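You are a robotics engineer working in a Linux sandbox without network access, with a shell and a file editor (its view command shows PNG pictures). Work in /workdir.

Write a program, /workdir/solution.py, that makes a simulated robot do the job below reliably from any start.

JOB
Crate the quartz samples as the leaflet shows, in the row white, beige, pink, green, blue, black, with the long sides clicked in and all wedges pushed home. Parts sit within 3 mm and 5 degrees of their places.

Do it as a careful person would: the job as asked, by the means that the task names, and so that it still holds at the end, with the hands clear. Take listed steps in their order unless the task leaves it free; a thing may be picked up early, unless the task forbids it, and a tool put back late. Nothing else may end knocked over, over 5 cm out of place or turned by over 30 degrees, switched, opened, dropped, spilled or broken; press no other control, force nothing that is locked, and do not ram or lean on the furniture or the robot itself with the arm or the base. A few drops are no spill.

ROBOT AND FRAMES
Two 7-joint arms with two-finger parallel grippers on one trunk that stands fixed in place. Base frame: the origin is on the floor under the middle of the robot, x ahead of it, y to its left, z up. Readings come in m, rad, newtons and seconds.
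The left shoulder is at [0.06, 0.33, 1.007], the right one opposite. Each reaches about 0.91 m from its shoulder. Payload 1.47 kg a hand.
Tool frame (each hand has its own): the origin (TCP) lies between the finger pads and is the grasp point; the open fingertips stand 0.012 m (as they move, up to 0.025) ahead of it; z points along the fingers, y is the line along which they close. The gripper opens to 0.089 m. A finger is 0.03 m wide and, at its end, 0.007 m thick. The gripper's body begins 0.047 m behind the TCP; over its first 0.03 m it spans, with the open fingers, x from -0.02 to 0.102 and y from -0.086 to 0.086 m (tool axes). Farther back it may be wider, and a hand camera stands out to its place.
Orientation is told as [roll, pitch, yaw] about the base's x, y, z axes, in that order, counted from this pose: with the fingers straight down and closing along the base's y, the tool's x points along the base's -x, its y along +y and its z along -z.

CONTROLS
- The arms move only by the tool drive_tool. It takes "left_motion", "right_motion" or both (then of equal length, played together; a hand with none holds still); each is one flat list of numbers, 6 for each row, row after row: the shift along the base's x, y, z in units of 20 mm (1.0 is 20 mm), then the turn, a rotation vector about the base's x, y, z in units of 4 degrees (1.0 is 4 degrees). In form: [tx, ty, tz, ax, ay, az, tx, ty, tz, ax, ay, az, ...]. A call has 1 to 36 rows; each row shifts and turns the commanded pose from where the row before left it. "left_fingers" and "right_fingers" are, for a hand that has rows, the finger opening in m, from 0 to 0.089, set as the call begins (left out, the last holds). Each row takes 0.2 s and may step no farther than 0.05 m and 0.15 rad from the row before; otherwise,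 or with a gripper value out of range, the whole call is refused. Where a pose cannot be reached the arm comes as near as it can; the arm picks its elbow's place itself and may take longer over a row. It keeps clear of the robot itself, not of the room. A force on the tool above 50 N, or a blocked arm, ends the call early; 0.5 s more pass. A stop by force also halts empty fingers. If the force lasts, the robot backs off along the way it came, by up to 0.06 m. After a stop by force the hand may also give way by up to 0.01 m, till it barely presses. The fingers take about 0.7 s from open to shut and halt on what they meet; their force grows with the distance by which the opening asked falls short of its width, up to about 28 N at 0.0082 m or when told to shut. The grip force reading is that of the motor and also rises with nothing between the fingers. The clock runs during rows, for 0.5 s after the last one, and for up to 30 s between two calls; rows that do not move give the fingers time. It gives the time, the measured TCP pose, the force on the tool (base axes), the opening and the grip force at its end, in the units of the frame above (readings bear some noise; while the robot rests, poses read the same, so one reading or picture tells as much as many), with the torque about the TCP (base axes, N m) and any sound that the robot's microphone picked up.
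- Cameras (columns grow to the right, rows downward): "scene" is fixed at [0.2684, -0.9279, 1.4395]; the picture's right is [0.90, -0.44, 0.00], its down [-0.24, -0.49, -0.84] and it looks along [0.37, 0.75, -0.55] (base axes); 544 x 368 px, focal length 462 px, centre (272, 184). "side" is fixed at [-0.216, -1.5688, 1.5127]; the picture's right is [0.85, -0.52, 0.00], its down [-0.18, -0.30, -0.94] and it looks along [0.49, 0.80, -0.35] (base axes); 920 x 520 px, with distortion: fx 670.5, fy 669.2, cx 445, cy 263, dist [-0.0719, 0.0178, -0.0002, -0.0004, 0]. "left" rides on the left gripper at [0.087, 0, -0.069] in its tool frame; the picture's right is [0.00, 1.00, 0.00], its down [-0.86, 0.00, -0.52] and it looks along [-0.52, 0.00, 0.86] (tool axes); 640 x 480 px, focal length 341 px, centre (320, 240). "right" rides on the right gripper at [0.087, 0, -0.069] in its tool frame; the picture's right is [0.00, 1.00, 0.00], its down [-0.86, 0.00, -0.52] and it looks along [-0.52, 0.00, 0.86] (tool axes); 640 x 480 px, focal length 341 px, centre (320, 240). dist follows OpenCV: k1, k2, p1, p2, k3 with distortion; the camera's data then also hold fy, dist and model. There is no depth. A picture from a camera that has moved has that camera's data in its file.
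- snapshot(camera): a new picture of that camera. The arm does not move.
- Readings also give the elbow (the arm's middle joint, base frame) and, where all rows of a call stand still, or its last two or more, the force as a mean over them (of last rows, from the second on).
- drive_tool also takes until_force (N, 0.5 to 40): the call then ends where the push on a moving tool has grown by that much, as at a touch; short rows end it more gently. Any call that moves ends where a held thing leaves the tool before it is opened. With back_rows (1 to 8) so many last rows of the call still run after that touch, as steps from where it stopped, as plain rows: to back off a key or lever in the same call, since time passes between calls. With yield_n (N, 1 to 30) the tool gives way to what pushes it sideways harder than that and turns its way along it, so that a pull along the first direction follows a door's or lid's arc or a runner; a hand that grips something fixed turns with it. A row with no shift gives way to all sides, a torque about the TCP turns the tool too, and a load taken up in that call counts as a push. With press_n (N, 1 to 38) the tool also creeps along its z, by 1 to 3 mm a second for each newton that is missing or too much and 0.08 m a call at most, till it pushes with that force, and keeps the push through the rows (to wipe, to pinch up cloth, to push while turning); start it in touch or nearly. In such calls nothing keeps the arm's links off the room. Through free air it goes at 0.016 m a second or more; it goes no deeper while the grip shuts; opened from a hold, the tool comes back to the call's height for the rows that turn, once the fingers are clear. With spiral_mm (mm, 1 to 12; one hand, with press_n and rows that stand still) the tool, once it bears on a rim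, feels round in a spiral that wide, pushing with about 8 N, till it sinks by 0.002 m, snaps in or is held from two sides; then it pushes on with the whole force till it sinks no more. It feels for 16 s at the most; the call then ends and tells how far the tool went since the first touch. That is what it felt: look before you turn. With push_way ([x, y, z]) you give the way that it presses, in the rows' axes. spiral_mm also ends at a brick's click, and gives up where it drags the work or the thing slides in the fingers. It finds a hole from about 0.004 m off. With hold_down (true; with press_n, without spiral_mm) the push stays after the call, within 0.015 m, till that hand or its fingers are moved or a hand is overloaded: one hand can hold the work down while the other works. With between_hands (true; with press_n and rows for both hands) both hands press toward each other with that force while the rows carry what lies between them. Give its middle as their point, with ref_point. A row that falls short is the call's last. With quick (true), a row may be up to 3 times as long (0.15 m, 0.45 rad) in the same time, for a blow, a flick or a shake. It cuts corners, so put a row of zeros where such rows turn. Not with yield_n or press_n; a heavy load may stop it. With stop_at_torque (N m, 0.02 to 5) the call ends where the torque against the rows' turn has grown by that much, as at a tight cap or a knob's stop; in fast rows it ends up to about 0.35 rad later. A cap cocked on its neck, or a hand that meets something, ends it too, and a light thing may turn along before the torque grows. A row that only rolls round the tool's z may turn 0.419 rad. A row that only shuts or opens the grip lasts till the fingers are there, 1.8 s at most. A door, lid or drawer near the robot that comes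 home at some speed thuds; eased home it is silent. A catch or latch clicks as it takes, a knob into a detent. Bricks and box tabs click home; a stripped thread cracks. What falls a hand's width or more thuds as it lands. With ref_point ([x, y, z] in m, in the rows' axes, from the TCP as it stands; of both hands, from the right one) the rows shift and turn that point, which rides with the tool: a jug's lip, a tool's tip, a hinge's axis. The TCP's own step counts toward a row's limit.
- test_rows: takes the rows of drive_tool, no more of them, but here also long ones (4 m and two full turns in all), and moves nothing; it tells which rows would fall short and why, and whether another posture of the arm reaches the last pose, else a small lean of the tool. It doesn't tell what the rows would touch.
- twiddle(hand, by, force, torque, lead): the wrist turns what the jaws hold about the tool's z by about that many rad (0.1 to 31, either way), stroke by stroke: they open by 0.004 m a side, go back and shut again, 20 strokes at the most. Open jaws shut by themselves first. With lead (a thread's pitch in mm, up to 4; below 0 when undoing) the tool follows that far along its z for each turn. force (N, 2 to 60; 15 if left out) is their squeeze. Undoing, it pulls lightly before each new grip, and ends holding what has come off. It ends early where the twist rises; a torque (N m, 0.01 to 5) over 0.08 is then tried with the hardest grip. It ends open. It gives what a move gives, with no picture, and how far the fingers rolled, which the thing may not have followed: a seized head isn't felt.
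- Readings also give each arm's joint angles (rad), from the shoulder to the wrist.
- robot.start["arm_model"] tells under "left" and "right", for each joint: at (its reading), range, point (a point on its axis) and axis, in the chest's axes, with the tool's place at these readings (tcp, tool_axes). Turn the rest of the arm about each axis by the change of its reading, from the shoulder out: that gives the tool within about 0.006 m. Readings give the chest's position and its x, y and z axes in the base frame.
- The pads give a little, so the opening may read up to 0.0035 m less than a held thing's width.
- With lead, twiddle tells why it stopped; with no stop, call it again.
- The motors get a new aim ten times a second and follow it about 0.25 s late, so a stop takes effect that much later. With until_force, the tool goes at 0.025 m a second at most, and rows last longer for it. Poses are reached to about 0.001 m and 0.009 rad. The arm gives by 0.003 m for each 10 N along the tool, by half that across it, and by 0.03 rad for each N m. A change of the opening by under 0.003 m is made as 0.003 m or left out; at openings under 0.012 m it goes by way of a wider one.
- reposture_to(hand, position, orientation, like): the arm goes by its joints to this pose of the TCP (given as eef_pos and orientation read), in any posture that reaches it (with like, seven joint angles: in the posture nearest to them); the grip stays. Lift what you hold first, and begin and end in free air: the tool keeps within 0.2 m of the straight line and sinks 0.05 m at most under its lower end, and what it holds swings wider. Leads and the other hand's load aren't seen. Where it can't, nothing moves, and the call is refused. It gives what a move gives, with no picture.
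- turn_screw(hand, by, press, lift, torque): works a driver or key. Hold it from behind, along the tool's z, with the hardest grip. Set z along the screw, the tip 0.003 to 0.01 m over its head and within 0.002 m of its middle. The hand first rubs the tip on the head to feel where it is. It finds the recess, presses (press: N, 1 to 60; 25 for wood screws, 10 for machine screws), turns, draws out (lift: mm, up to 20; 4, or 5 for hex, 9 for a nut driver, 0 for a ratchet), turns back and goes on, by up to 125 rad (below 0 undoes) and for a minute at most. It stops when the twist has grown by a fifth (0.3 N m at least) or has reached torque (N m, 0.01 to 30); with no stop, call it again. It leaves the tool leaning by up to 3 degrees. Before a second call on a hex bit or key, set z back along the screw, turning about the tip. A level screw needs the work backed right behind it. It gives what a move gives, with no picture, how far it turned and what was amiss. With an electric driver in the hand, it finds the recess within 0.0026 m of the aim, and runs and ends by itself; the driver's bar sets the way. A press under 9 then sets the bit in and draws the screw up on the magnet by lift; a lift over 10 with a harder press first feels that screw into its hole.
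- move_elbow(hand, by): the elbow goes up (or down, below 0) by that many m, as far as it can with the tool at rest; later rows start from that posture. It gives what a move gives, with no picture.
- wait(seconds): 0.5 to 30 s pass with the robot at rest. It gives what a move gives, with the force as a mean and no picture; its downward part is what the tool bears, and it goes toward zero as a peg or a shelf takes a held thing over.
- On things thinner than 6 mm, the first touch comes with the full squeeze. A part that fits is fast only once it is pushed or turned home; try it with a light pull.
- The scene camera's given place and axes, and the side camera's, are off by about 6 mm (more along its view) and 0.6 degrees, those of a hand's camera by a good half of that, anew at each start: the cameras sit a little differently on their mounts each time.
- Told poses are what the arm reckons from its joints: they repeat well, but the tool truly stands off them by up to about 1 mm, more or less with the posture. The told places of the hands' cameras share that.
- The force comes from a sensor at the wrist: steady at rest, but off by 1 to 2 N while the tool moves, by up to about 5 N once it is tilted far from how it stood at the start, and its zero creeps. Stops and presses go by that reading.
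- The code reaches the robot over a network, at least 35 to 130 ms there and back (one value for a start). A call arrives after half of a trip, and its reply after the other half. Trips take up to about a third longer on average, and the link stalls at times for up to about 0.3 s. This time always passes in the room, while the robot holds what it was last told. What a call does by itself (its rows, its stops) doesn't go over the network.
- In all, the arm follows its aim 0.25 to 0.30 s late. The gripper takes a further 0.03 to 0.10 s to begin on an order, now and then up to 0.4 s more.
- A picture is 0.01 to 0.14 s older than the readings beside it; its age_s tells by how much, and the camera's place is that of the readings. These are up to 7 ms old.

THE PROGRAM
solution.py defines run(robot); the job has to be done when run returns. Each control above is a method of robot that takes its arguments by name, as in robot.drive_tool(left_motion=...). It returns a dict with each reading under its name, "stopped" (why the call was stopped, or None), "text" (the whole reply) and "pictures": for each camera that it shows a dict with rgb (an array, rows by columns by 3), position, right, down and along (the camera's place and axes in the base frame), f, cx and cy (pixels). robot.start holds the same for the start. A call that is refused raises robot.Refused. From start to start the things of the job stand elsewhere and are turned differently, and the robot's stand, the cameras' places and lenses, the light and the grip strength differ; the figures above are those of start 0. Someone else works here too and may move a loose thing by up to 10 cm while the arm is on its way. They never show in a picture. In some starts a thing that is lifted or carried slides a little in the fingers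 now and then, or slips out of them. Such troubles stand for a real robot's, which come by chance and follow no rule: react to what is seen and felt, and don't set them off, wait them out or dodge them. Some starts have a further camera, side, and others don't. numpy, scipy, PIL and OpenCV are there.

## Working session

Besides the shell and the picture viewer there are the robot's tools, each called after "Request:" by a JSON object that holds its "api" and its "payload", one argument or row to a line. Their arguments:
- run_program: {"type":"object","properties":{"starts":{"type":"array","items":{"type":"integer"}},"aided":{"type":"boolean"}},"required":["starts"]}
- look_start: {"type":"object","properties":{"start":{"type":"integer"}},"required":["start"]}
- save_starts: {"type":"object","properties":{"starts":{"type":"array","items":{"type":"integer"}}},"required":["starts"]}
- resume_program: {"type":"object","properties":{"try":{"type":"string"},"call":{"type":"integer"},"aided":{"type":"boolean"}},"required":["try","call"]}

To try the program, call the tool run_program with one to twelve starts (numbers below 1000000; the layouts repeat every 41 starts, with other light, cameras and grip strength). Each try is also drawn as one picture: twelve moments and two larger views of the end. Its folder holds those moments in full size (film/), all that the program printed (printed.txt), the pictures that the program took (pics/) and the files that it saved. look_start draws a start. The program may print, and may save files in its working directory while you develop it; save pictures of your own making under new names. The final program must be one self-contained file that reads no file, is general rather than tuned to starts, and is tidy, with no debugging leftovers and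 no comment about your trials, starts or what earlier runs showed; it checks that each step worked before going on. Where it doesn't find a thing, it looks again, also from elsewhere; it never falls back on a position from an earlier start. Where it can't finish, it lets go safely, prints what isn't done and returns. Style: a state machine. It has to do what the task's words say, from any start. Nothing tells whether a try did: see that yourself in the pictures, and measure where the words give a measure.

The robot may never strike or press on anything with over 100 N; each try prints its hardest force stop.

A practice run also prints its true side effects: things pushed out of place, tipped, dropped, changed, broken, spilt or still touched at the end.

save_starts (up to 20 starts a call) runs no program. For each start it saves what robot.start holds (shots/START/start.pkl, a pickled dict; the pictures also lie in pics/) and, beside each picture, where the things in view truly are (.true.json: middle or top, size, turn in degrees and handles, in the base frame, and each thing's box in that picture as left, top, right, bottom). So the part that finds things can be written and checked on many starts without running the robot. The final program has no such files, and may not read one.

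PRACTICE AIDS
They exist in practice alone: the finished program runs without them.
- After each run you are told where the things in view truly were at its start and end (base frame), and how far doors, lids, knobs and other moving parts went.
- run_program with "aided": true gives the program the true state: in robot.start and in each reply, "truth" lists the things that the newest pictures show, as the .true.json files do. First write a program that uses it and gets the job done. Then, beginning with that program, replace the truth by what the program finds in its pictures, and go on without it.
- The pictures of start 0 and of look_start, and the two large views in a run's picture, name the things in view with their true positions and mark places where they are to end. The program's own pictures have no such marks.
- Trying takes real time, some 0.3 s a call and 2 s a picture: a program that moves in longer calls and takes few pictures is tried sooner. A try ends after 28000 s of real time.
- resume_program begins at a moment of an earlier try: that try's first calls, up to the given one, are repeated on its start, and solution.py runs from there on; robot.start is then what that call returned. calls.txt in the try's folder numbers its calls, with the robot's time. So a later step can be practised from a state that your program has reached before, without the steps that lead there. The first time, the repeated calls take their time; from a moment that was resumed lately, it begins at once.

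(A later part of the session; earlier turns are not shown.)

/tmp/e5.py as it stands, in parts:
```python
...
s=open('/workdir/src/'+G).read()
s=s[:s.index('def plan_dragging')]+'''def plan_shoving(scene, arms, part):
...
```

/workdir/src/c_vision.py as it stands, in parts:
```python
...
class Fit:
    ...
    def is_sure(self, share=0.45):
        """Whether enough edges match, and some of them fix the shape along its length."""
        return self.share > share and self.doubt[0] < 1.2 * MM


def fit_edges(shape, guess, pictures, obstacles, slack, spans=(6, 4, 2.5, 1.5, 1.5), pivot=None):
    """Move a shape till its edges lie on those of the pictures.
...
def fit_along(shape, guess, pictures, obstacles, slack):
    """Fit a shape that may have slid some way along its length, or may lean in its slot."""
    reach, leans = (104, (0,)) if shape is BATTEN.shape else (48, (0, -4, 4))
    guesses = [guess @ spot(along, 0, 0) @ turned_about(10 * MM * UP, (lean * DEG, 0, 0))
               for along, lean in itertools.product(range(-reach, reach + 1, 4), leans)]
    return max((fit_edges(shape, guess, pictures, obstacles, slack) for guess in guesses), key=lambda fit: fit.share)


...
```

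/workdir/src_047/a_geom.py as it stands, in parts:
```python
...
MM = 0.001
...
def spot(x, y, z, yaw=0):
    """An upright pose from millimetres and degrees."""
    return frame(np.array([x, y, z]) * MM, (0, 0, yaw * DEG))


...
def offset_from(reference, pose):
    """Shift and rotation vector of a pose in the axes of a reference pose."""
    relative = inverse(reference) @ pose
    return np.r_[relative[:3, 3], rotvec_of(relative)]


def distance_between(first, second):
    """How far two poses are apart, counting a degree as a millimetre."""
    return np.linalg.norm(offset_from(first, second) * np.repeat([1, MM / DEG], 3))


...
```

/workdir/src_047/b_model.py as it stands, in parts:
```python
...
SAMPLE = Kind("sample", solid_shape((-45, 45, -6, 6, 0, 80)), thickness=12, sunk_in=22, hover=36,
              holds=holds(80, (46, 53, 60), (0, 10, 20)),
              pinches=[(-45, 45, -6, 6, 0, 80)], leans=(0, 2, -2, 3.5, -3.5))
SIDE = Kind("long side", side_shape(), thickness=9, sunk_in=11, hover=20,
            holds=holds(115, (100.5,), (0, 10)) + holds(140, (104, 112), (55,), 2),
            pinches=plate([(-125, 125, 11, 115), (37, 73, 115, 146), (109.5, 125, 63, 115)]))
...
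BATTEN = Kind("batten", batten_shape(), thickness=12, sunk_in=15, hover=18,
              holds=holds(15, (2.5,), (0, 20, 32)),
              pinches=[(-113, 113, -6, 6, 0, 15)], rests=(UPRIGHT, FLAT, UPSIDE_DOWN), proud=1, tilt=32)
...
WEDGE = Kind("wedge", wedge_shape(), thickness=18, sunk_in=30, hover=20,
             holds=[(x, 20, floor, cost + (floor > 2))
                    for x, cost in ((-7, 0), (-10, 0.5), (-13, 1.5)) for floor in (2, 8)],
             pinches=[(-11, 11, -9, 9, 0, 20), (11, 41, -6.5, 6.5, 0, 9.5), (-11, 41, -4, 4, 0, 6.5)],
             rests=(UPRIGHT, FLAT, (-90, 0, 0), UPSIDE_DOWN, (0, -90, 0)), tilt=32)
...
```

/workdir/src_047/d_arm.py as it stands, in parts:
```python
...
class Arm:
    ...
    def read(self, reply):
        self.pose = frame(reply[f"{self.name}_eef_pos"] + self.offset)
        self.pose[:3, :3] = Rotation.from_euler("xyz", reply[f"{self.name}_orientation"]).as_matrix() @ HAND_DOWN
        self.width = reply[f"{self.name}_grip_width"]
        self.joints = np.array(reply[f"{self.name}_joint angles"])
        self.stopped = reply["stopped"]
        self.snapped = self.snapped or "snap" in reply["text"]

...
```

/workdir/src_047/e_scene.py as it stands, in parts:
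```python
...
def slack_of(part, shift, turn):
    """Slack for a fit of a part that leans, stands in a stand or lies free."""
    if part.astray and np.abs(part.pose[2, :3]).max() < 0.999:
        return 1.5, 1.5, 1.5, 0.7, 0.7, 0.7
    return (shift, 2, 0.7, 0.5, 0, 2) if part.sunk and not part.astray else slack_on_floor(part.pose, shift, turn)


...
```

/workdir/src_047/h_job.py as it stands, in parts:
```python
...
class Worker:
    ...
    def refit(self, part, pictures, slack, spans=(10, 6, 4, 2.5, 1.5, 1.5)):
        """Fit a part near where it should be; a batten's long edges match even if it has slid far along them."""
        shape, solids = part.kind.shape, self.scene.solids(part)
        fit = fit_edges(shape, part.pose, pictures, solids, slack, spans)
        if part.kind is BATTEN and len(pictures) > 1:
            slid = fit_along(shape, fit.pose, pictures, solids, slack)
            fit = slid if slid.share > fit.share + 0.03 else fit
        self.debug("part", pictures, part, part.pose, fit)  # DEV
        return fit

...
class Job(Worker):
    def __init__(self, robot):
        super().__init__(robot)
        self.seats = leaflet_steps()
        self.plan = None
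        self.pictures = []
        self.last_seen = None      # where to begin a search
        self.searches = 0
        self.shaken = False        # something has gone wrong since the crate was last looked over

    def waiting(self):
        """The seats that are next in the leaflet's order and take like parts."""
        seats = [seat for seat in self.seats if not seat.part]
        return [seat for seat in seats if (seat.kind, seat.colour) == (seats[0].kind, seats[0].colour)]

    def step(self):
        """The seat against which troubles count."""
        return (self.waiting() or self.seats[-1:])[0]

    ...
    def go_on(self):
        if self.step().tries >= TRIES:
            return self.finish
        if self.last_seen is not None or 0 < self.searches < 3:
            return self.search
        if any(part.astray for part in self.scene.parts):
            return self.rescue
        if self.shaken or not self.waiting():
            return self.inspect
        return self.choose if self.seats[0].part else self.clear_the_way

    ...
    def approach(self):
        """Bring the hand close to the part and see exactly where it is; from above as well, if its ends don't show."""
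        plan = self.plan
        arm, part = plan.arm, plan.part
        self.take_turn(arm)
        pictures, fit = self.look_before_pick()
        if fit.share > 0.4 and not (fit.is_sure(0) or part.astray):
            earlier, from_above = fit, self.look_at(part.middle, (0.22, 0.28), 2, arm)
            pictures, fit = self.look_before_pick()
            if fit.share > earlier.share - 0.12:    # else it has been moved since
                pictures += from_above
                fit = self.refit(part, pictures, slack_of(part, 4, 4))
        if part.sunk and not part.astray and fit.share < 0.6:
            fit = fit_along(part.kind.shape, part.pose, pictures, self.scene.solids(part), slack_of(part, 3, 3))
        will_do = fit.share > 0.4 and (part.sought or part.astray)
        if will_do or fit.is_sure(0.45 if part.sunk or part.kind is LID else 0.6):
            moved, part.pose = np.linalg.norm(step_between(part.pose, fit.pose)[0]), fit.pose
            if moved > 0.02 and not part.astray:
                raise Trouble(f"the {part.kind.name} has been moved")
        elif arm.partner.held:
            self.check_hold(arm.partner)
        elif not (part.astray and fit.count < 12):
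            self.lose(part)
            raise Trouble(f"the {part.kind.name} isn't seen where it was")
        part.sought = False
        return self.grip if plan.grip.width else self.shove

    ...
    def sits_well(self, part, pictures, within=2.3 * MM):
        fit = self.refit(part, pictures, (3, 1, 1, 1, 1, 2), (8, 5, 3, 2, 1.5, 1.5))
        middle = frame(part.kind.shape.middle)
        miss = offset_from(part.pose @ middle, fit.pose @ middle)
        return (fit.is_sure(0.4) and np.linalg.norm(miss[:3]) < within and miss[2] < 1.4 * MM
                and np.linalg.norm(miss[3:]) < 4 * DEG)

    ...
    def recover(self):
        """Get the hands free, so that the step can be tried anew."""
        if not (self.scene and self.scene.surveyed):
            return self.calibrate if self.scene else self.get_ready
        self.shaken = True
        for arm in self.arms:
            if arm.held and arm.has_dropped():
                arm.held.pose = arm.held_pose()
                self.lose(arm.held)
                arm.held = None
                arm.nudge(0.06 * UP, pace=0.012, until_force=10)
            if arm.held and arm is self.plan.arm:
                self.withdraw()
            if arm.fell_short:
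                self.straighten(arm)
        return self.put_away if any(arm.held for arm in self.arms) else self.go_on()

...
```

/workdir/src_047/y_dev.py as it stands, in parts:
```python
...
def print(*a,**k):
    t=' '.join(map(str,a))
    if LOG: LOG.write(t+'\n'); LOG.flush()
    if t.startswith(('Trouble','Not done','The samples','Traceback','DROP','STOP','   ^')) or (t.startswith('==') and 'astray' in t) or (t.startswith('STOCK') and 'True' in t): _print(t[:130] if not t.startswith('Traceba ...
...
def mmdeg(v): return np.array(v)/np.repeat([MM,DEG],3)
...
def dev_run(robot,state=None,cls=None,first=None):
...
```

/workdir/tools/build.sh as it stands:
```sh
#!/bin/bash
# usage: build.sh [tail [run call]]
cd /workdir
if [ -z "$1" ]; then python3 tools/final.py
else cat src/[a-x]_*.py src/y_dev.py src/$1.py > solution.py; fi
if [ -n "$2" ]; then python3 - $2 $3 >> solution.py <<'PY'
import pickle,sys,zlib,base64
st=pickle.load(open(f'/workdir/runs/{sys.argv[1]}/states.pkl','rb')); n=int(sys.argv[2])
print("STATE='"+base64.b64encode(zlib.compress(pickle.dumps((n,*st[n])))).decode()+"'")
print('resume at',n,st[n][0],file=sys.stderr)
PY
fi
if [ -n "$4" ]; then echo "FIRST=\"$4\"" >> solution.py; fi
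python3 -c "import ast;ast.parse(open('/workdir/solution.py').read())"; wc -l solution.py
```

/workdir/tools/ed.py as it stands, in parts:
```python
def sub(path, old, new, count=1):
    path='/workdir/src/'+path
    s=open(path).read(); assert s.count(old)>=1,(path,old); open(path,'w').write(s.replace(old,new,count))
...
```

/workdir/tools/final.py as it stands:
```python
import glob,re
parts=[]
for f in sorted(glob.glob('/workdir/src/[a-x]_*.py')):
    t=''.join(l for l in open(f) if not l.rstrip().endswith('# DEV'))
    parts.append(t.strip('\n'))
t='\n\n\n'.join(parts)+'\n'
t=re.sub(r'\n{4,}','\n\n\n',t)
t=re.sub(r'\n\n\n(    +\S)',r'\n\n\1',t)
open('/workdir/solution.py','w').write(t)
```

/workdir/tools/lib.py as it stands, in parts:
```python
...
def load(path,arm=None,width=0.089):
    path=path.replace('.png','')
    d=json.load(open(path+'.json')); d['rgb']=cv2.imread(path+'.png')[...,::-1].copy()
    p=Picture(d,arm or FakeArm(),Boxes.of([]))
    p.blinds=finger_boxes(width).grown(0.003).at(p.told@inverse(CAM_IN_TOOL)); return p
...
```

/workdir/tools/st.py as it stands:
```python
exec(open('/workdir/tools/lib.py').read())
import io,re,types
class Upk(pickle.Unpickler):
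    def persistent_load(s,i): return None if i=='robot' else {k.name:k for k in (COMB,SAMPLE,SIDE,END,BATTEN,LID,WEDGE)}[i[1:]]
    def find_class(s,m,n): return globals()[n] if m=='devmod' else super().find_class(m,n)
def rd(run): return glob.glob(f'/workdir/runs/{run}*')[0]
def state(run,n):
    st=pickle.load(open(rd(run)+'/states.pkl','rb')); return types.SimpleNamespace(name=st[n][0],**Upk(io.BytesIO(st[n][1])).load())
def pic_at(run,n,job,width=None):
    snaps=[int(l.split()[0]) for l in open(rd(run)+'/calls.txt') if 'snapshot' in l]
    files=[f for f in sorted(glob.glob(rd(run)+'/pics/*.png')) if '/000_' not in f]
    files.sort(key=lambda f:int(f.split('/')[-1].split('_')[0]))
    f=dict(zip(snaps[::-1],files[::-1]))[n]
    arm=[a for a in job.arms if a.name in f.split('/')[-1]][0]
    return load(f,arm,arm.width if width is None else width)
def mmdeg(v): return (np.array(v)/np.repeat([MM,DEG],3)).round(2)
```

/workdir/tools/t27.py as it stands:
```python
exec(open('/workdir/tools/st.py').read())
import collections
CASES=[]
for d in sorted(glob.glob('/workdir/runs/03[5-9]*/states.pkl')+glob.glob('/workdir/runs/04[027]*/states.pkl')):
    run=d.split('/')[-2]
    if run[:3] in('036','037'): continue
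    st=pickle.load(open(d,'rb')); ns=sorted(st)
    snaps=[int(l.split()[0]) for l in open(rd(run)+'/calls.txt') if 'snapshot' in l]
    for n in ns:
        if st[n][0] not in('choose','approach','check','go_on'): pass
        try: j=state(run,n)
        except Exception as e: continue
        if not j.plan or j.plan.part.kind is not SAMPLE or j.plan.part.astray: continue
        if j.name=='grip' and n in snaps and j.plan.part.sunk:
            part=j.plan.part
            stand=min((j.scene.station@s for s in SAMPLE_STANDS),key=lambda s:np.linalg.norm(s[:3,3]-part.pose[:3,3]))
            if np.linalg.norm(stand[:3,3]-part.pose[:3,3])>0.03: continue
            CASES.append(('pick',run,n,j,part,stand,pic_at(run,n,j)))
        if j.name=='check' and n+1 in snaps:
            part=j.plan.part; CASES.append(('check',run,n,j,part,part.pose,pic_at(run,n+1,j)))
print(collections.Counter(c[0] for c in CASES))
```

```bash
cd /workdir; cp src_047/c_vision.py src/c_vision.py; python3 - <<'EOF'
exec(open('/workdir/tools/ed.py').read())
sub(H,'''        """Fit a part near where it should be; a batten's long edges match even if it has slid far along them."""
        shape, solids = part.kind.shape, self.scene.solids(part)
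        fit = fit_edges(shape, part.pose, pictures, solids, slack, spans)
        if part.kind is BATTEN and len(pictures) > 1:
''','''        """Fit a part near where it should be; long edges match even if it has slid far along them."""
        shape, solids = part.kind.shape, self.scene.solids(part)
        fit = fit_edges(shape, part.pose, pictures, solids, slack, spans)
        may_slide = part.kind is SAMPLE or len(pictures) > 1 and (part.kind is BATTEN or part.sunk)
        if may_slide and not part.astray:
''')
sub(H,'''        """Bring the hand close to the part and see exactly where it is; from above as well, if its ends don't show."""
''','''        """Bring the hand close to the part and see exactly where it is; from above as well, if that leaves a doubt."""
''')
sub(H,'''        if fit.share > 0.4 and not (fit.is_sure(0) or part.astray):
''','''        if part.sunk:
            in_doubt = not fit.is_sure(0.5) or distance_between(part.pose, fit.pose) > 2 * MM
        else:
            in_doubt = fit.share > 0.4 and not fit.is_sure(0)
        if in_doubt and not part.astray:
''')
sub(H,'''        if part.sunk and not part.astray and fit.share < 0.6:
            fit = fit_along(part.kind.shape, part.pose, pictures, self.scene.solids(part), slack_of(part, 3, 3))
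''','')
sub(H,'''        self.shaken = False        # something has gone wrong since the crate was last looked over
''','''        self.inspection_due = False
''')
sub(H,'if self.shaken or not self.waiting():','if self.inspection_due or not self.waiting():')
sub(H,'''        self.searches = 0
        return self.go_on()

    def inspect(self):
        """Look over the loose parts that lie open in the crate: after a trouble, and at the end."""
''','''        self.searches = 0
        self.inspection_due |= seat.kind is SAMPLE and self.step().kind is not SAMPLE
        return self.go_on()

    def inspect(self):
        """Look over the loose parts that lie open in the crate: the full row, after a trouble, and at the end."""
''')
sub(H,'''        self.shaken = False
        return''','''        self.inspection_due = False
        return''')
sub(H,'self.shaken = True','self.inspection_due = True')
EOF
grep -n "shaken" src/*.py; grep -n "def distance_between" -A5 src/a_geom.py
cat > tools/t30.py <<'EOF'
exec(open('/workdir/tools/t27.py').read())
class W(Job):
    def __init__(s,j): s.scene=j.scene
acc=[];nom=[]
rng=np.random.default_rng(0)
for t,run,n,j,part,pose,pic in CASES:
    w=W(j)
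    if t=='check':
        ok=w.sits_well(part,[pic]); f=w.refit(part,[pic],(3,1,1,1,1,2),(8,5,3,2,1.5,1.5))
        if not ok: print('check rejects',run,n,mmdeg(offset_from(pose,f.pose)),round(f.share,2))
        for a in rng.choice([-30,-24,-19,-15,-12,-9,-7,-5,-4,-3.2,3.2,4,5,7,9,12,15,19,24,30],4,replace=False):
            part.pose=f.pose@spot(a,0,0); ok=w.sits_well(part,[pic]); acc.append(ok)
            if ok: print('   accepted',run,n,a)
    else:
        part.pose=pose; f=w.refit(part,[pic],slack_of(part,4,4))
        d=not f.is_sure(0.5) or distance_between(part.pose,f.pose)>2*MM; nom.append(d)
        if d: print('pick doubt',run,n,mmdeg(offset_from(pose,f.pose)),round(f.share,2))
print(len(acc),sum(acc),len(nom),sum(nom))
EOF
time python3 tools/t30.py
```

```text
82:def distance_between(first, second):
83-    """How far two poses are apart, counting a degree as a millimetre."""
84-    return np.linalg.norm(offset_from(first, second) * np.repeat([1, MM / DEG], 3))
85-
86-
87-def yaw_of(pose):
Counter({'pick': 97, 'check': 96})
   accepted 038_start231 96 4.0
check rejects 047_start470 152 [14.11  0.19  0.46 -0.24 -0.85  0.73] 0.78
pick doubt 047_start470 173 [ 3.17 -0.49 -0.2  -0.18 -0.   -0.05] 0.64
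384 1 97 1
real	3m4.401s
user	3m3.816s
sys	0m0.664s
```

```bash
cd /workdir; cat > src/z_shift.py <<'EOF'
class Short(DevJob):
    todo={'pink':(4.5,True),'blue':(-11,False)}
    def choose(s):
        if s.waiting()[0].kind is SIDE:
            print('STOP: samples done'); return None
        return super().choose()
    def lower(s):
        c=s.plan.seat.colour; s.blind=False
        if c in s.todo:
            a,s.blind=s.todo.pop(c); print('STOP: injecting',c,a)
            s.plan.arm.grasp=spot(a,0,0)@s.plan.arm.grasp
        return super().lower()
    def check(s):
        return s.go_on() if s.blind else super().check()
def run(robot):
    dev_run(robot,globals().get('STATE'),cls=Short,first=globals().get('FIRST'))
EOF
tools/build.sh z_shift 047_start470 121
```

```text
2710 solution.pyresume at 121 choose
```

Request:
{"api": "resume_program", "payload": {
  "try": "047_start470",
  "call": 121
}}

```text
start 470: the program ran to its end; ended at 645 s after 129 calls; force stops 0; side effects: none; picture: runs/048_start470/film.png
truly, at the start (base frame, m): notched comb middle [0.5, -0.031, 0.766], turned -89.0 degrees; short crate end middle [0.562, 0.28, 0.798], turned 0.0 degrees; padded batten middle [0.876, 0.055, 0.747], turned -32.0 degrees; notched comb middle [0.544, -0.03, 0.766], turned -90.0 degrees; short crate end middle [0.738, 0.28, 0.798], turned 0.0 degrees; padded batten middle [0.631, 0.21, 0.747], turned 3.0 degrees; white quartz sample middle [0.675, -0.245, 0.786], turned -90.0 degrees; beige quartz sample middle [0.525, -0.245, 0.786], turned -90.0 degrees; pink quartz sample middle [0.775, -0.245, 0.786], turned -90.0 degrees; green quartz sample middle [0.575, -0.245, 0.786], turned -90.0 degrees; blue quartz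 sample middle [0.725, -0.245, 0.786], turned -90.0 degrees; black quartz sample middle [0.625, -0.245, 0.786], turned -90.0 degrees; slotted crate lid middle [0.646, -0.499, 0.753], turned -9.0 degrees; red crate wedge middle [0.662, 0.158, 0.75], turned -115.0 degrees; red crate wedge middle [0.741, 0.158, 0.75], turned -89.0 degrees; red crate wedge middle [0.577, 0.152, 0.75], turned 128.0 degrees
truly, at the end (base frame, m): notched comb middle [0.649, -0.03, 0.785], turned -90.0 degrees; short crate end middle [0.562, 0.28, 0.798], turned 0.0 degrees; padded batten middle [0.626, 0.439, 0.747], turned 0.0 degrees; notched comb middle [0.701, -0.03, 0.785], turned -90.0 degrees; short crate end middle [0.738, 0.28, 0.798], turned 0.0 degrees; padded batten middle [0.631, 0.21, 0.747], turned 3.0 degrees; white quartz sample middle [0.676, 0.053, 0.824], turned 180.0 degrees; beige quartz sample middle [0.676, 0.02, 0.824], turned 180.0 degrees; pink quartz sample middle [0.675, -0.013, 0.824], turned 180.0 degrees; green quartz sample middle [0.676, -0.046, 0.824], turned -180.0 degrees; blue quartz sample middle [0.676, -0.079, 0.824], turned 180.0 degrees; black quartz sample middle [0.675, -0.112, 0.824], turned 0.0 degrees; slotted crate lid middle [0.646, -0.499, 0.753], turned -9.0 degrees; red crate wedge middle [0.662, 0.158, 0.75], turned -115.0 degrees; red crate wedge middle [0.741, 0.158, 0.75], turned -89.0 degrees; red crate wedge middle [0.577, 0.152, 0.75], turned 128.0 degrees
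STOP: injecting pink 4.5
STOP: injecting blue -11
STOCK sample True 22 [664.1 -80.1 824.8] [-0.01  0.01  1.  ]
Trouble in check: the blue sample isn't in its place
   ^ 170
== #170 blue sample fetch-astray w12: right tilt8 lean0 tw0 x-1 z72 open22 cost0.9
STOCK sample True 22 [679.7 -14.7 823.5] [0. 0. 1.]
Trouble in inspect: the pink sample isn't in its place
   ^ 197
== #197 pink sample fetch-astray w12: right tilt8 lean0 tw0 x-11 z72 open22 cost1.3
STOP: samples done
Not done: far long side, near long side, right end, left end, far batten, near batten, lid, far right wedge, far left wedge, near
```

```bash
cd /workdir; cat > tools/t31.py <<'EOF'
exec(open('/workdir/tools/st.py').read())
import collections
class W(Job):
    def __init__(s,j): s.scene=j.scene
R=collections.defaultdict(list)
for d in sorted(glob.glob('/workdir/runs/03[589]*/states.pkl')+glob.glob('/workdir/runs/04[0]*/states.pkl')):
    run=d.split('/')[-2]
    st=pickle.load(open(d,'rb')); ns=sorted(st)
    snaps=[int(l.split()[0]) for l in open(rd(run)+'/calls.txt') if 'snapshot' in l]
    for n in ns:
        if st[n][0]!='check' or n+1 not in snaps: continue
        j=state(run,n); part=j.plan.part
        if part.kind is SAMPLE: continue
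        pic=pic_at(run,n+1,j); w=W(j); pose=part.pose
        if not w.sits_well(part,[pic]): R[part.kind.name,'nominal rejected'].append(1); continue
        f=w.refit(part,[pic],(3,1,1,1,1,2),(8,5,3,2,1.5,1.5))
        tests=[('x',a) for a in (4,6,9,13,18,25)] if part.kind in(WEDGE,BATTEN) else []
        tests+=[('z',-a) for a in (3.5,5,8,11,20)]
        for ax,a in tests:
            part.pose=f.pose@(spot(a,0,0) if ax=='x' else spot(0,0,a))
            ok=w.sits_well(part,[pic]); R[part.kind.name,ax,a].append(ok)
for k in sorted(R,key=str): print(k,sum(R[k]),'/',len(R[k]))
EOF
time python3 tools/t31.py
```

```text
('batten', 'nominal rejected') 19 / 19
('batten', 'x', 13) 0 / 7
('batten', 'x', 18) 0 / 7
('batten', 'x', 25) 0 / 7
('batten', 'x', 4) 2 / 7
('batten', 'x', 6) 2 / 7
('batten', 'x', 9) 2 / 7
('batten', 'z', -11) 0 / 7
('batten', 'z', -20) 0 / 7
('batten', 'z', -3.5) 6 / 7
('batten', 'z', -5) 3 / 7
('batten', 'z', -8) 1 / 7
('comb', 'z', -11) 23 / 28
('comb', 'z', -20) 12 / 28
('comb', 'z', -3.5) 13 / 28
('comb', 'z', -5) 14 / 28
('comb', 'z', -8) 27 / 28
('end', 'z', -11) 25 / 26
('end', 'z', -20) 7 / 26
('end', 'z', -3.5) 23 / 26
('end', 'z', -5) 16 / 26
('end', 'z', -8) 26 / 26
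('lid', 'z', -11) 0 / 13
('lid', 'z', -20) 0 / 13
('lid', 'z', -3.5) 0 / 13
('lid', 'z', -5) 0 / 13
('lid', 'z', -8) 1 / 13
('long side', 'z', -11) 23 / 28
('long side', 'z', -20) 16 / 28
('long side', 'z', -3.5) 25 / 28
('long side', 'z', -5) 25 / 28
('long side', 'z', -8) 26 / 28
('wedge', 'x', 13) 1 / 50
('wedge', 'x', 18) 0 / 50
('wedge', 'x', 25) 0 / 50
('wedge', 'x', 4) 4 / 50
('wedge', 'x', 6) 5 / 50
('wedge', 'x', 9) 5 / 50
('wedge', 'z', -11) 16 / 50
('wedge', 'z', -20) 17 / 50
('wedge', 'z', -3.5) 44 / 50
('wedge', 'z', -5) 42 / 50
('wedge', 'z', -8) 19 / 50
real	0m14.332s
user	0m13.252s
sys	0m0.267s
```

```bash
cd /workdir; tools/build.sh; cp -r src src_049; diff runs/046_start470/solution.py solution.py; python3 -m pyflakes solution.py 2>&1 | head
```

```text
2573 solution.py
2044c2044
<         """Fit a part near where it should be; a batten's long edges match even if it has slid far along them."""
---
>         """Fit a part near where it should be; long edges match even if it has slid far along them."""
2047c2047,2048
<         if part.kind is BATTEN and len(pictures) > 1:
---
>         may_slide = part.kind is SAMPLE or len(pictures) > 1 and (part.kind is BATTEN or part.sunk)
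>         if may_slide and not part.astray:
2074c2075
<         self.shaken = False        # something has gone wrong since the crate was last looked over
---
>         self.inspection_due = False
2164c2165
<         if self.shaken or not self.waiting():
---
>         if self.inspection_due or not self.waiting():
2191c2192
<         """Bring the hand close to the part and see exactly where it is; from above as well, if its ends don't show."""
---
>         """Bring the hand close to the part and see exactly where it is; from above as well, if that leaves a doubt."""
2196c2197,2201
<         if fit.share > 0.4 and not (fit.is_sure(0) or part.astray):
---
>         if part.sunk:
>             in_doubt = not fit.is_sure(0.5) or distance_between(part.pose, fit.pose) > 2 * MM
>         else:
>             in_doubt = fit.share > 0.4 and not fit.is_sure(0)
>         if in_doubt and not part.astray:
2202,2203d2206
<         if part.sunk and not part.astray and fit.share < 0.6:
<             fit = fit_along(part.kind.shape, part.pose, pictures, self.scene.solids(part), slack_of(part, 3, 3))
2416a2420
>         self.inspection_due |= seat.kind is SAMPLE and self.step().kind is not SAMPLE
2420c2424
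<         """Look over the loose parts that lie open in the crate: after a trouble, and at the end."""
---
>         """Look over the loose parts that lie open in the crate: the full row, after a trouble, and at the end."""
2429c2433
<         self.shaken = False
---
>         self.inspection_due = False
2456c2460
<         self.shaken = True
---
>         self.inspection_due = True
python3.13: No module named pyflakes
```

Request:
{"api": "run_program", "payload": {
  "starts": [503,518,526,534,549]
}}

```text
start 503: the program ran to its end; ended at 1266 s after 512 calls; force stops 0; side effects: none; picture: runs/049_start503/film.png
truly, at the start (base frame, m): notched comb middle [0.45, 0.12, 0.766], turned -90.0 degrees; short crate end middle [0.512, 0.43, 0.798], turned 0.0 degrees; padded batten middle [0.662, 0.373, 0.747], turned -1.0 degrees; notched comb middle [0.494, 0.12, 0.766], turned -90.0 degrees; short crate end middle [0.688, 0.43, 0.798], turned 0.0 degrees; padded batten middle [0.646, 0.335, 0.747], turned -1.0 degrees; white quartz sample middle [0.625, -0.095, 0.786], turned -90.0 degrees; beige quartz sample middle [0.475, -0.095, 0.786], turned -90.0 degrees; pink quartz sample middle [0.725, -0.095, 0.786], turned -90.0 degrees; green quartz sample middle [0.525, -0.095, 0.786], turned -90.0 degrees; blue quartz sample middle [0.675, -0.095, 0.786], turned -90.0 degrees; black quartz sample middle [0.575, -0.095, 0.786], turned -90.0 degrees; slotted crate lid middle [0.573, -0.297, 0.753], turned 26.0 degrees; red crate wedge middle [0.437, 0.314, 0.75], turned 153.0 degrees; red crate wedge middle [0.486, 0.251, 0.75], turned 88.0 degrees; red crate wedge middle [0.764, 0.196, 0.75], turned 75.0 degrees
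truly, at the end (base frame, m): notched comb middle [0.599, 0.12, 0.785], turned -89.0 degrees; short crate end middle [0.624, 0.225, 0.828], turned 0.0 degrees; padded batten middle [0.599, 0.12, 0.872], turned -89.0 degrees; notched comb middle [0.651, 0.12, 0.785], turned -89.0 degrees; short crate end middle [0.626, 0.016, 0.828], turned 0.0 degrees; padded batten middle [0.651, 0.12, 0.872], turned 91.0 degrees; white quartz sample middle [0.625, 0.202, 0.824], turned 1.0 degrees; beige quartz sample middle [0.625, 0.169, 0.824], turned 1.0 degrees; pink quartz sample middle [0.626, 0.136, 0.824], turned -180.0 degrees; green quartz sample middle [0.625, 0.103, 0.824], turned 1.0 degrees; blue quartz sample middle [0.625, 0.07, 0.824], turned -180.0 degrees; black quartz sample middle [0.626, 0.037, 0.824], turned 1.0 degrees; slotted crate lid middle [0.625, 0.12, 0.894], turned 91.0 degrees; red crate wedge middle [0.571, 0.064, 0.899], turned -89.0 degrees; red crate wedge middle [0.679, 0.065, 0.899], turned 91.0 degrees; red crate wedge middle [0.679, 0.175, 0.899], turned 90.0 degrees
The samples are crated.

start 518: the program ran to its end; ended at 855 s after 363 calls; force stops 0; side effects: none; picture: runs/049_start518/film.png
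truly, at the start (base frame, m): notched comb middle [0.5, 0.02, 0.766], turned -90.0 degrees; short crate end middle [0.562, 0.33, 0.798], turned 0.0 degrees; padded batten middle [0.807, 0.272, 0.747], turned -6.0 degrees; notched comb middle [0.544, 0.02, 0.766], turned -90.0 degrees; short crate end middle [0.738, 0.33, 0.798], turned 0.0 degrees; padded batten middle [0.71, 0.23, 0.747], turned 0.0 degrees; white quartz sample middle [0.675, -0.195, 0.786], turned -90.0 degrees; beige quartz sample middle [0.525, -0.195, 0.786], turned -90.0 degrees; pink quartz sample middle [0.775, -0.195, 0.786], turned -90.0 degrees; green quartz sample middle [0.575, -0.195, 0.786], turned -90.0 degrees; blue quartz sample middle [0.725, -0.195, 0.786], turned -90.0 degrees; black quartz sample middle [0.625, -0.195, 0.786], turned -90.0 degrees; slotted crate lid middle [0.647, -0.418, 0.753], turned -64.0 degrees; red crate wedge middle [0.533, 0.164, 0.75], turned 120.0 degrees; red crate wedge middle [0.508, 0.261, 0.75], turned -177.0 degrees; red crate wedge middle [0.468, 0.202, 0.75], turned 176.0 degrees
truly, at the end (base frame, m): notched comb middle [0.649, 0.02, 0.785], turned -90.0 degrees; short crate end middle [0.675, 0.124, 0.828], turned 0.0 degrees; padded batten middle [0.701, 0.02, 0.872], turned -90.0 degrees; notched comb middle [0.701, 0.02, 0.785], turned 90.0 degrees; short crate end middle [0.675, -0.084, 0.828], turned 0.0 degrees; padded batten middle [0.649, 0.02, 0.872], turned -90.0 degrees; white quartz sample middle [0.675, 0.102, 0.824], turned 180.0 degrees; beige quartz sample middle [0.675, 0.069, 0.824], turned 0.0 degrees; pink quartz sample middle [0.676, 0.036, 0.824], turned 180.0 degrees; green quartz sample middle [0.676,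 0.003, 0.824], turned 180.0 degrees; blue quartz sample middle [0.677, -0.03, 0.824], turned 180.0 degrees; black quartz sample middle [0.676, -0.062, 0.824], turned 180.0 degrees; slotted crate lid middle [0.675, 0.02, 0.894], turned 90.0 degrees; red crate wedge middle [0.729, 0.075, 0.899], turned 89.0 degrees; red crate wedge middle [0.621, -0.035, 0.899], turned -90.0 degrees; red crate wedge middle [0.621, 0.075, 0.899], turned -90.0 degrees
The samples are crated.

start 526: the program ran to its end; ended at 1575 s after 591 calls; force stops 0; side effects: none; picture: runs/049_start526/film.png
truly, at the start (base frame, m): notched comb middle [0.5, 0.12, 0.766], turned -90.0 degrees; short crate end middle [0.562, 0.43, 0.798], turned 0.0 degrees; padded batten middle [0.674, 0.365, 0.747], turned 0.0 degrees; notched comb middle [0.544, 0.12, 0.766], turned -90.0 degrees; short crate end middle [0.738, 0.43, 0.798], turned 0.0 degrees; padded batten middle [0.805, 0.142, 0.747], turned -79.0 degrees; white quartz sample middle [0.675, -0.095, 0.786], turned -90.0 degrees; beige quartz sample middle [0.525, -0.095, 0.786], turned -90.0 degrees; pink quartz sample middle [0.775, -0.095, 0.786], turned -90.0 degrees; green quartz sample middle [0.575, -0.095, 0.786], turned -90.0 degrees; blue quartz sample middle [0.725, -0.095, 0.786], turned -90.0 degrees; black quartz sample middle [0.625, -0.095, 0.786], turned -90.0 degrees; slotted crate lid middle [0.635, -0.307, 0.753], turned -162.0 degrees; red crate wedge middle [0.608, 0.588, 0.75], turned -91.0 degrees; red crate wedge middle [0.72, 0.288, 0.75], turned 78.0 degrees; red crate wedge middle [0.52, 0.351, 0.75], turned 139.0 degrees
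truly, at the end (base frame, m): notched comb middle [0.649, 0.12, 0.785], turned -90.0 degrees; short crate end middle [0.675, 0.225, 0.828], turned 0.0 degrees; padded batten middle [0.649, 0.12, 0.872], turned 90.0 degrees; notched comb middle [0.701, 0.12, 0.785], turned 90.0 degrees; short crate end middle [0.675, 0.016, 0.828], turned 0.0 degrees; padded batten middle [0.7, 0.12, 0.872], turned -90.0 degrees; white quartz sample middle [0.676, 0.203, 0.824], turned 0.0 degrees; beige quartz sample middle [0.676, 0.17, 0.824], turned 0.0 degrees; pink quartz sample middle [0.675, 0.137, 0.824], turned 180.0 degrees; green quartz sample middle [0.676, 0.104, 0.824], turned 0.0 degrees; blue quartz sample middle [0.676, 0.071, 0.824], turned 180.0 degrees; black quartz sample middle [0.676, 0.038, 0.824], turned 180.0 degrees; slotted crate lid middle [0.674, 0.121, 0.894], turned -90.0 degrees; red crate wedge middle [0.621, 0.175, 0.899], turned -90.0 degrees; red crate wedge middle [0.621, 0.065, 0.899], turned -91.0 degrees; red crate wedge middle [0.729, 0.066, 0.899], turned 91.0 degrees
Trouble in carry: stopped on the way: stopped in row 3 (left hand): the held thing left the tool; the commanded pose is now the measured one
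Trouble in grip: the sample has left the fingers
Trouble in grip: the sample has left the fingers
Trouble in grip: the end has left the fingers
Trouble in carry: stopped on the way: stopped in row 13 (left hand): the held thing left the tool; the commanded pose is now the measured one
The samples are crated.

start 534: the program ran to its end; ended at 1046 s after 423 calls; force stops 0; side effects: none; picture: runs/049_start534/film.png
truly, at the start (base frame, m): notched comb middle [0.45, 0.02, 0.766], turned -90.0 degrees; short crate end middle [0.512, 0.33, 0.798], turned 0.0 degrees; padded batten middle [0.65, 0.51, 0.747], turned 164.0 degrees; notched comb middle [0.494, 0.02, 0.766], turned -90.0 degrees; short crate end middle [0.688, 0.33, 0.798], turned 0.0 degrees; padded batten middle [0.787, 0.181, 0.747], turned 67.0 degrees; white quartz sample middle [0.625, -0.195, 0.786], turned -90.0 degrees; beige quartz sample middle [0.475, -0.195, 0.786], turned -90.0 degrees; pink quartz sample middle [0.725, -0.195, 0.786], turned -90.0 degrees; green quartz sample middle [0.525, -0.195, 0.786], turned -90.0 degrees; blue quartz sample middle [0.675, -0.195, 0.786], turned -90.0 degrees; black quartz sample middle [0.575, -0.195, 0.786], turned -90.0 degrees; slotted crate lid middle [0.613, -0.396, 0.753], turned -177.0 degrees; red crate wedge middle [0.41, -0.037, 0.75], turned 178.0 degrees; red crate wedge middle [0.657, 0.229, 0.75], turned 60.0 degrees; red crate wedge middle [0.502, 0.205, 0.75], turned -8.0 degrees
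truly, at the end (base frame, m): notched comb middle [0.599, 0.02, 0.785], turned -90.0 degrees; short crate end middle [0.625, 0.125, 0.828], turned 0.0 degrees; notched comb middle [0.651, 0.02, 0.785], turned -90.0 degrees; short crate end middle [0.625, -0.084, 0.828], turned 0.0 degrees; padded batten middle [0.651, 0.02, 0.872], turned -90.0 degrees; white quartz sample middle [0.626, 0.102, 0.824], turned 180.0 degrees; beige quartz sample middle [0.625, 0.069, 0.824], turned 0.0 degrees; pink quartz sample middle [0.625, 0.037, 0.824], turned 180.0 degrees; green quartz sample middle [0.625, 0.004, 0.824], turned 0.0 degrees; blue quartz sample middle [0.625, -0.029, 0.824], turned 0.0 degrees; black quartz sample middle [0.626, -0.062, 0.824], turned 0.0 degrees; slotted crate lid middle [0.625, 0.021, 0.894], turned -90.0 degrees; red crate wedge middle [0.679, -0.034, 0.899], turned 90.0 degrees; red crate wedge middle [0.679, 0.075, 0.899], turned 90.0 degrees; red crate wedge middle [0.571, -0.035, 0.899], turned -90.0 degrees; red crate wedge middle [0.571, 0.075, 0.899], turned -90.0 degrees
Trouble in carry: the arm fell short
The samples are crated.

start 549: the program ran to its end; ended at 1038 s after 427 calls; force stops 0; side effects: none; picture: runs/049_start549/film.png
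truly, at the start (base frame, m): notched comb middle [0.45, -0.08, 0.766], turned -90.0 degrees; short crate end middle [0.512, 0.23, 0.798], turned 0.0 degrees; padded batten middle [0.56, 0.165, 0.747], turned -2.0 degrees; notched comb middle [0.494, -0.08, 0.766], turned -90.0 degrees; short crate end middle [0.688, 0.23, 0.798], turned 0.0 degrees; padded batten middle [0.769, 0.037, 0.747], turned -110.0 degrees; white quartz sample middle [0.625, -0.295, 0.786], turned -90.0 degrees; beige quartz sample middle [0.475, -0.295, 0.786], turned -90.0 degrees; pink quartz sample middle [0.725, -0.295, 0.786], turned -90.0 degrees; green quartz sample middle [0.525, -0.295, 0.786], turned -90.0 degrees; blue quartz sample middle [0.675, -0.295, 0.786], turned -90.0 degrees; black quartz sample middle [0.575, -0.295, 0.786], turned -90.0 degrees; slotted crate lid middle [0.606, -0.513, 0.753], turned 25.0 degrees; red crate wedge middle [0.661, 0.434, 0.75], turned -83.0 degrees; red crate wedge middle [0.508, 0.061, 0.75], turned -30.0 degrees; red crate wedge middle [0.421, 0.051, 0.75], turned 84.0 degrees
truly, at the end (base frame, m): notched comb middle [0.599, -0.08, 0.785], turned -90.0 degrees; short crate end middle [0.625, -0.184, 0.828], turned 0.0 degrees; padded batten middle [0.651, -0.079, 0.872], turned 90.0 degrees; notched comb middle [0.651, -0.08, 0.785], turned -90.0 degrees; short crate end middle [0.625, 0.025, 0.828], turned 0.0 degrees; padded batten middle [0.599, -0.081, 0.872], turned 90.0 degrees; white quartz sample middle [0.626, 0.002, 0.824], turned 179.0 degrees; beige quartz sample middle [0.625, -0.031, 0.824], turned -1.0 degrees; pink quartz sample middle [0.626, -0.063, 0.824], turned 0.0 degrees; green quartz sample middle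 [0.625, -0.096, 0.824], turned 0.0 degrees; blue quartz sample middle [0.626, -0.129, 0.824], turned 0.0 degrees; black quartz sample middle [0.626, -0.162, 0.824], turned 0.0 degrees; slotted crate lid middle [0.625, -0.08, 0.894], turned 90.0 degrees; red crate wedge middle [0.571, -0.025, 0.899], turned -90.0 degrees; red crate wedge middle [0.57, -0.136, 0.899], turned -90.0 degrees; red crate wedge middle [0.679, -0.135, 0.899], turned 90.0 degrees
Trouble in approach: the batten isn't seen where it was
The samples are crated.
```

```bash
cd /workdir; cat > tools/ends.py <<'EOF'
import sys,glob,cv2,numpy as np
rows=[]
for run in sys.argv[1:]:
    d=f'/workdir/runs/{run}'
    film=cv2.imread(d+'/film.png')[600:1000,24:616]
    pics=sorted([f for f in glob.glob(d+'/pics/*.png')],key=lambda f:int(f.split('/')[-1].split('_')[0]))[-3:]
    row=[cv2.resize(film,(444,300),interpolation=cv2.INTER_AREA)]+[cv2.resize(cv2.imread(f),(400,300),interpolation=cv2.INTER_AREA) for f in pics]
    cv2.putText(row[0],run,(5,20),0,0.7,(0,0,255),2); rows.append(np.hstack(row))
cv2.imwrite('/workdir/view/a.png',np.vstack(rows))
EOF
python3 tools/ends.py 049_start503 049_start518 049_start526 049_start534 049_start549
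```

```text
(no output)
```

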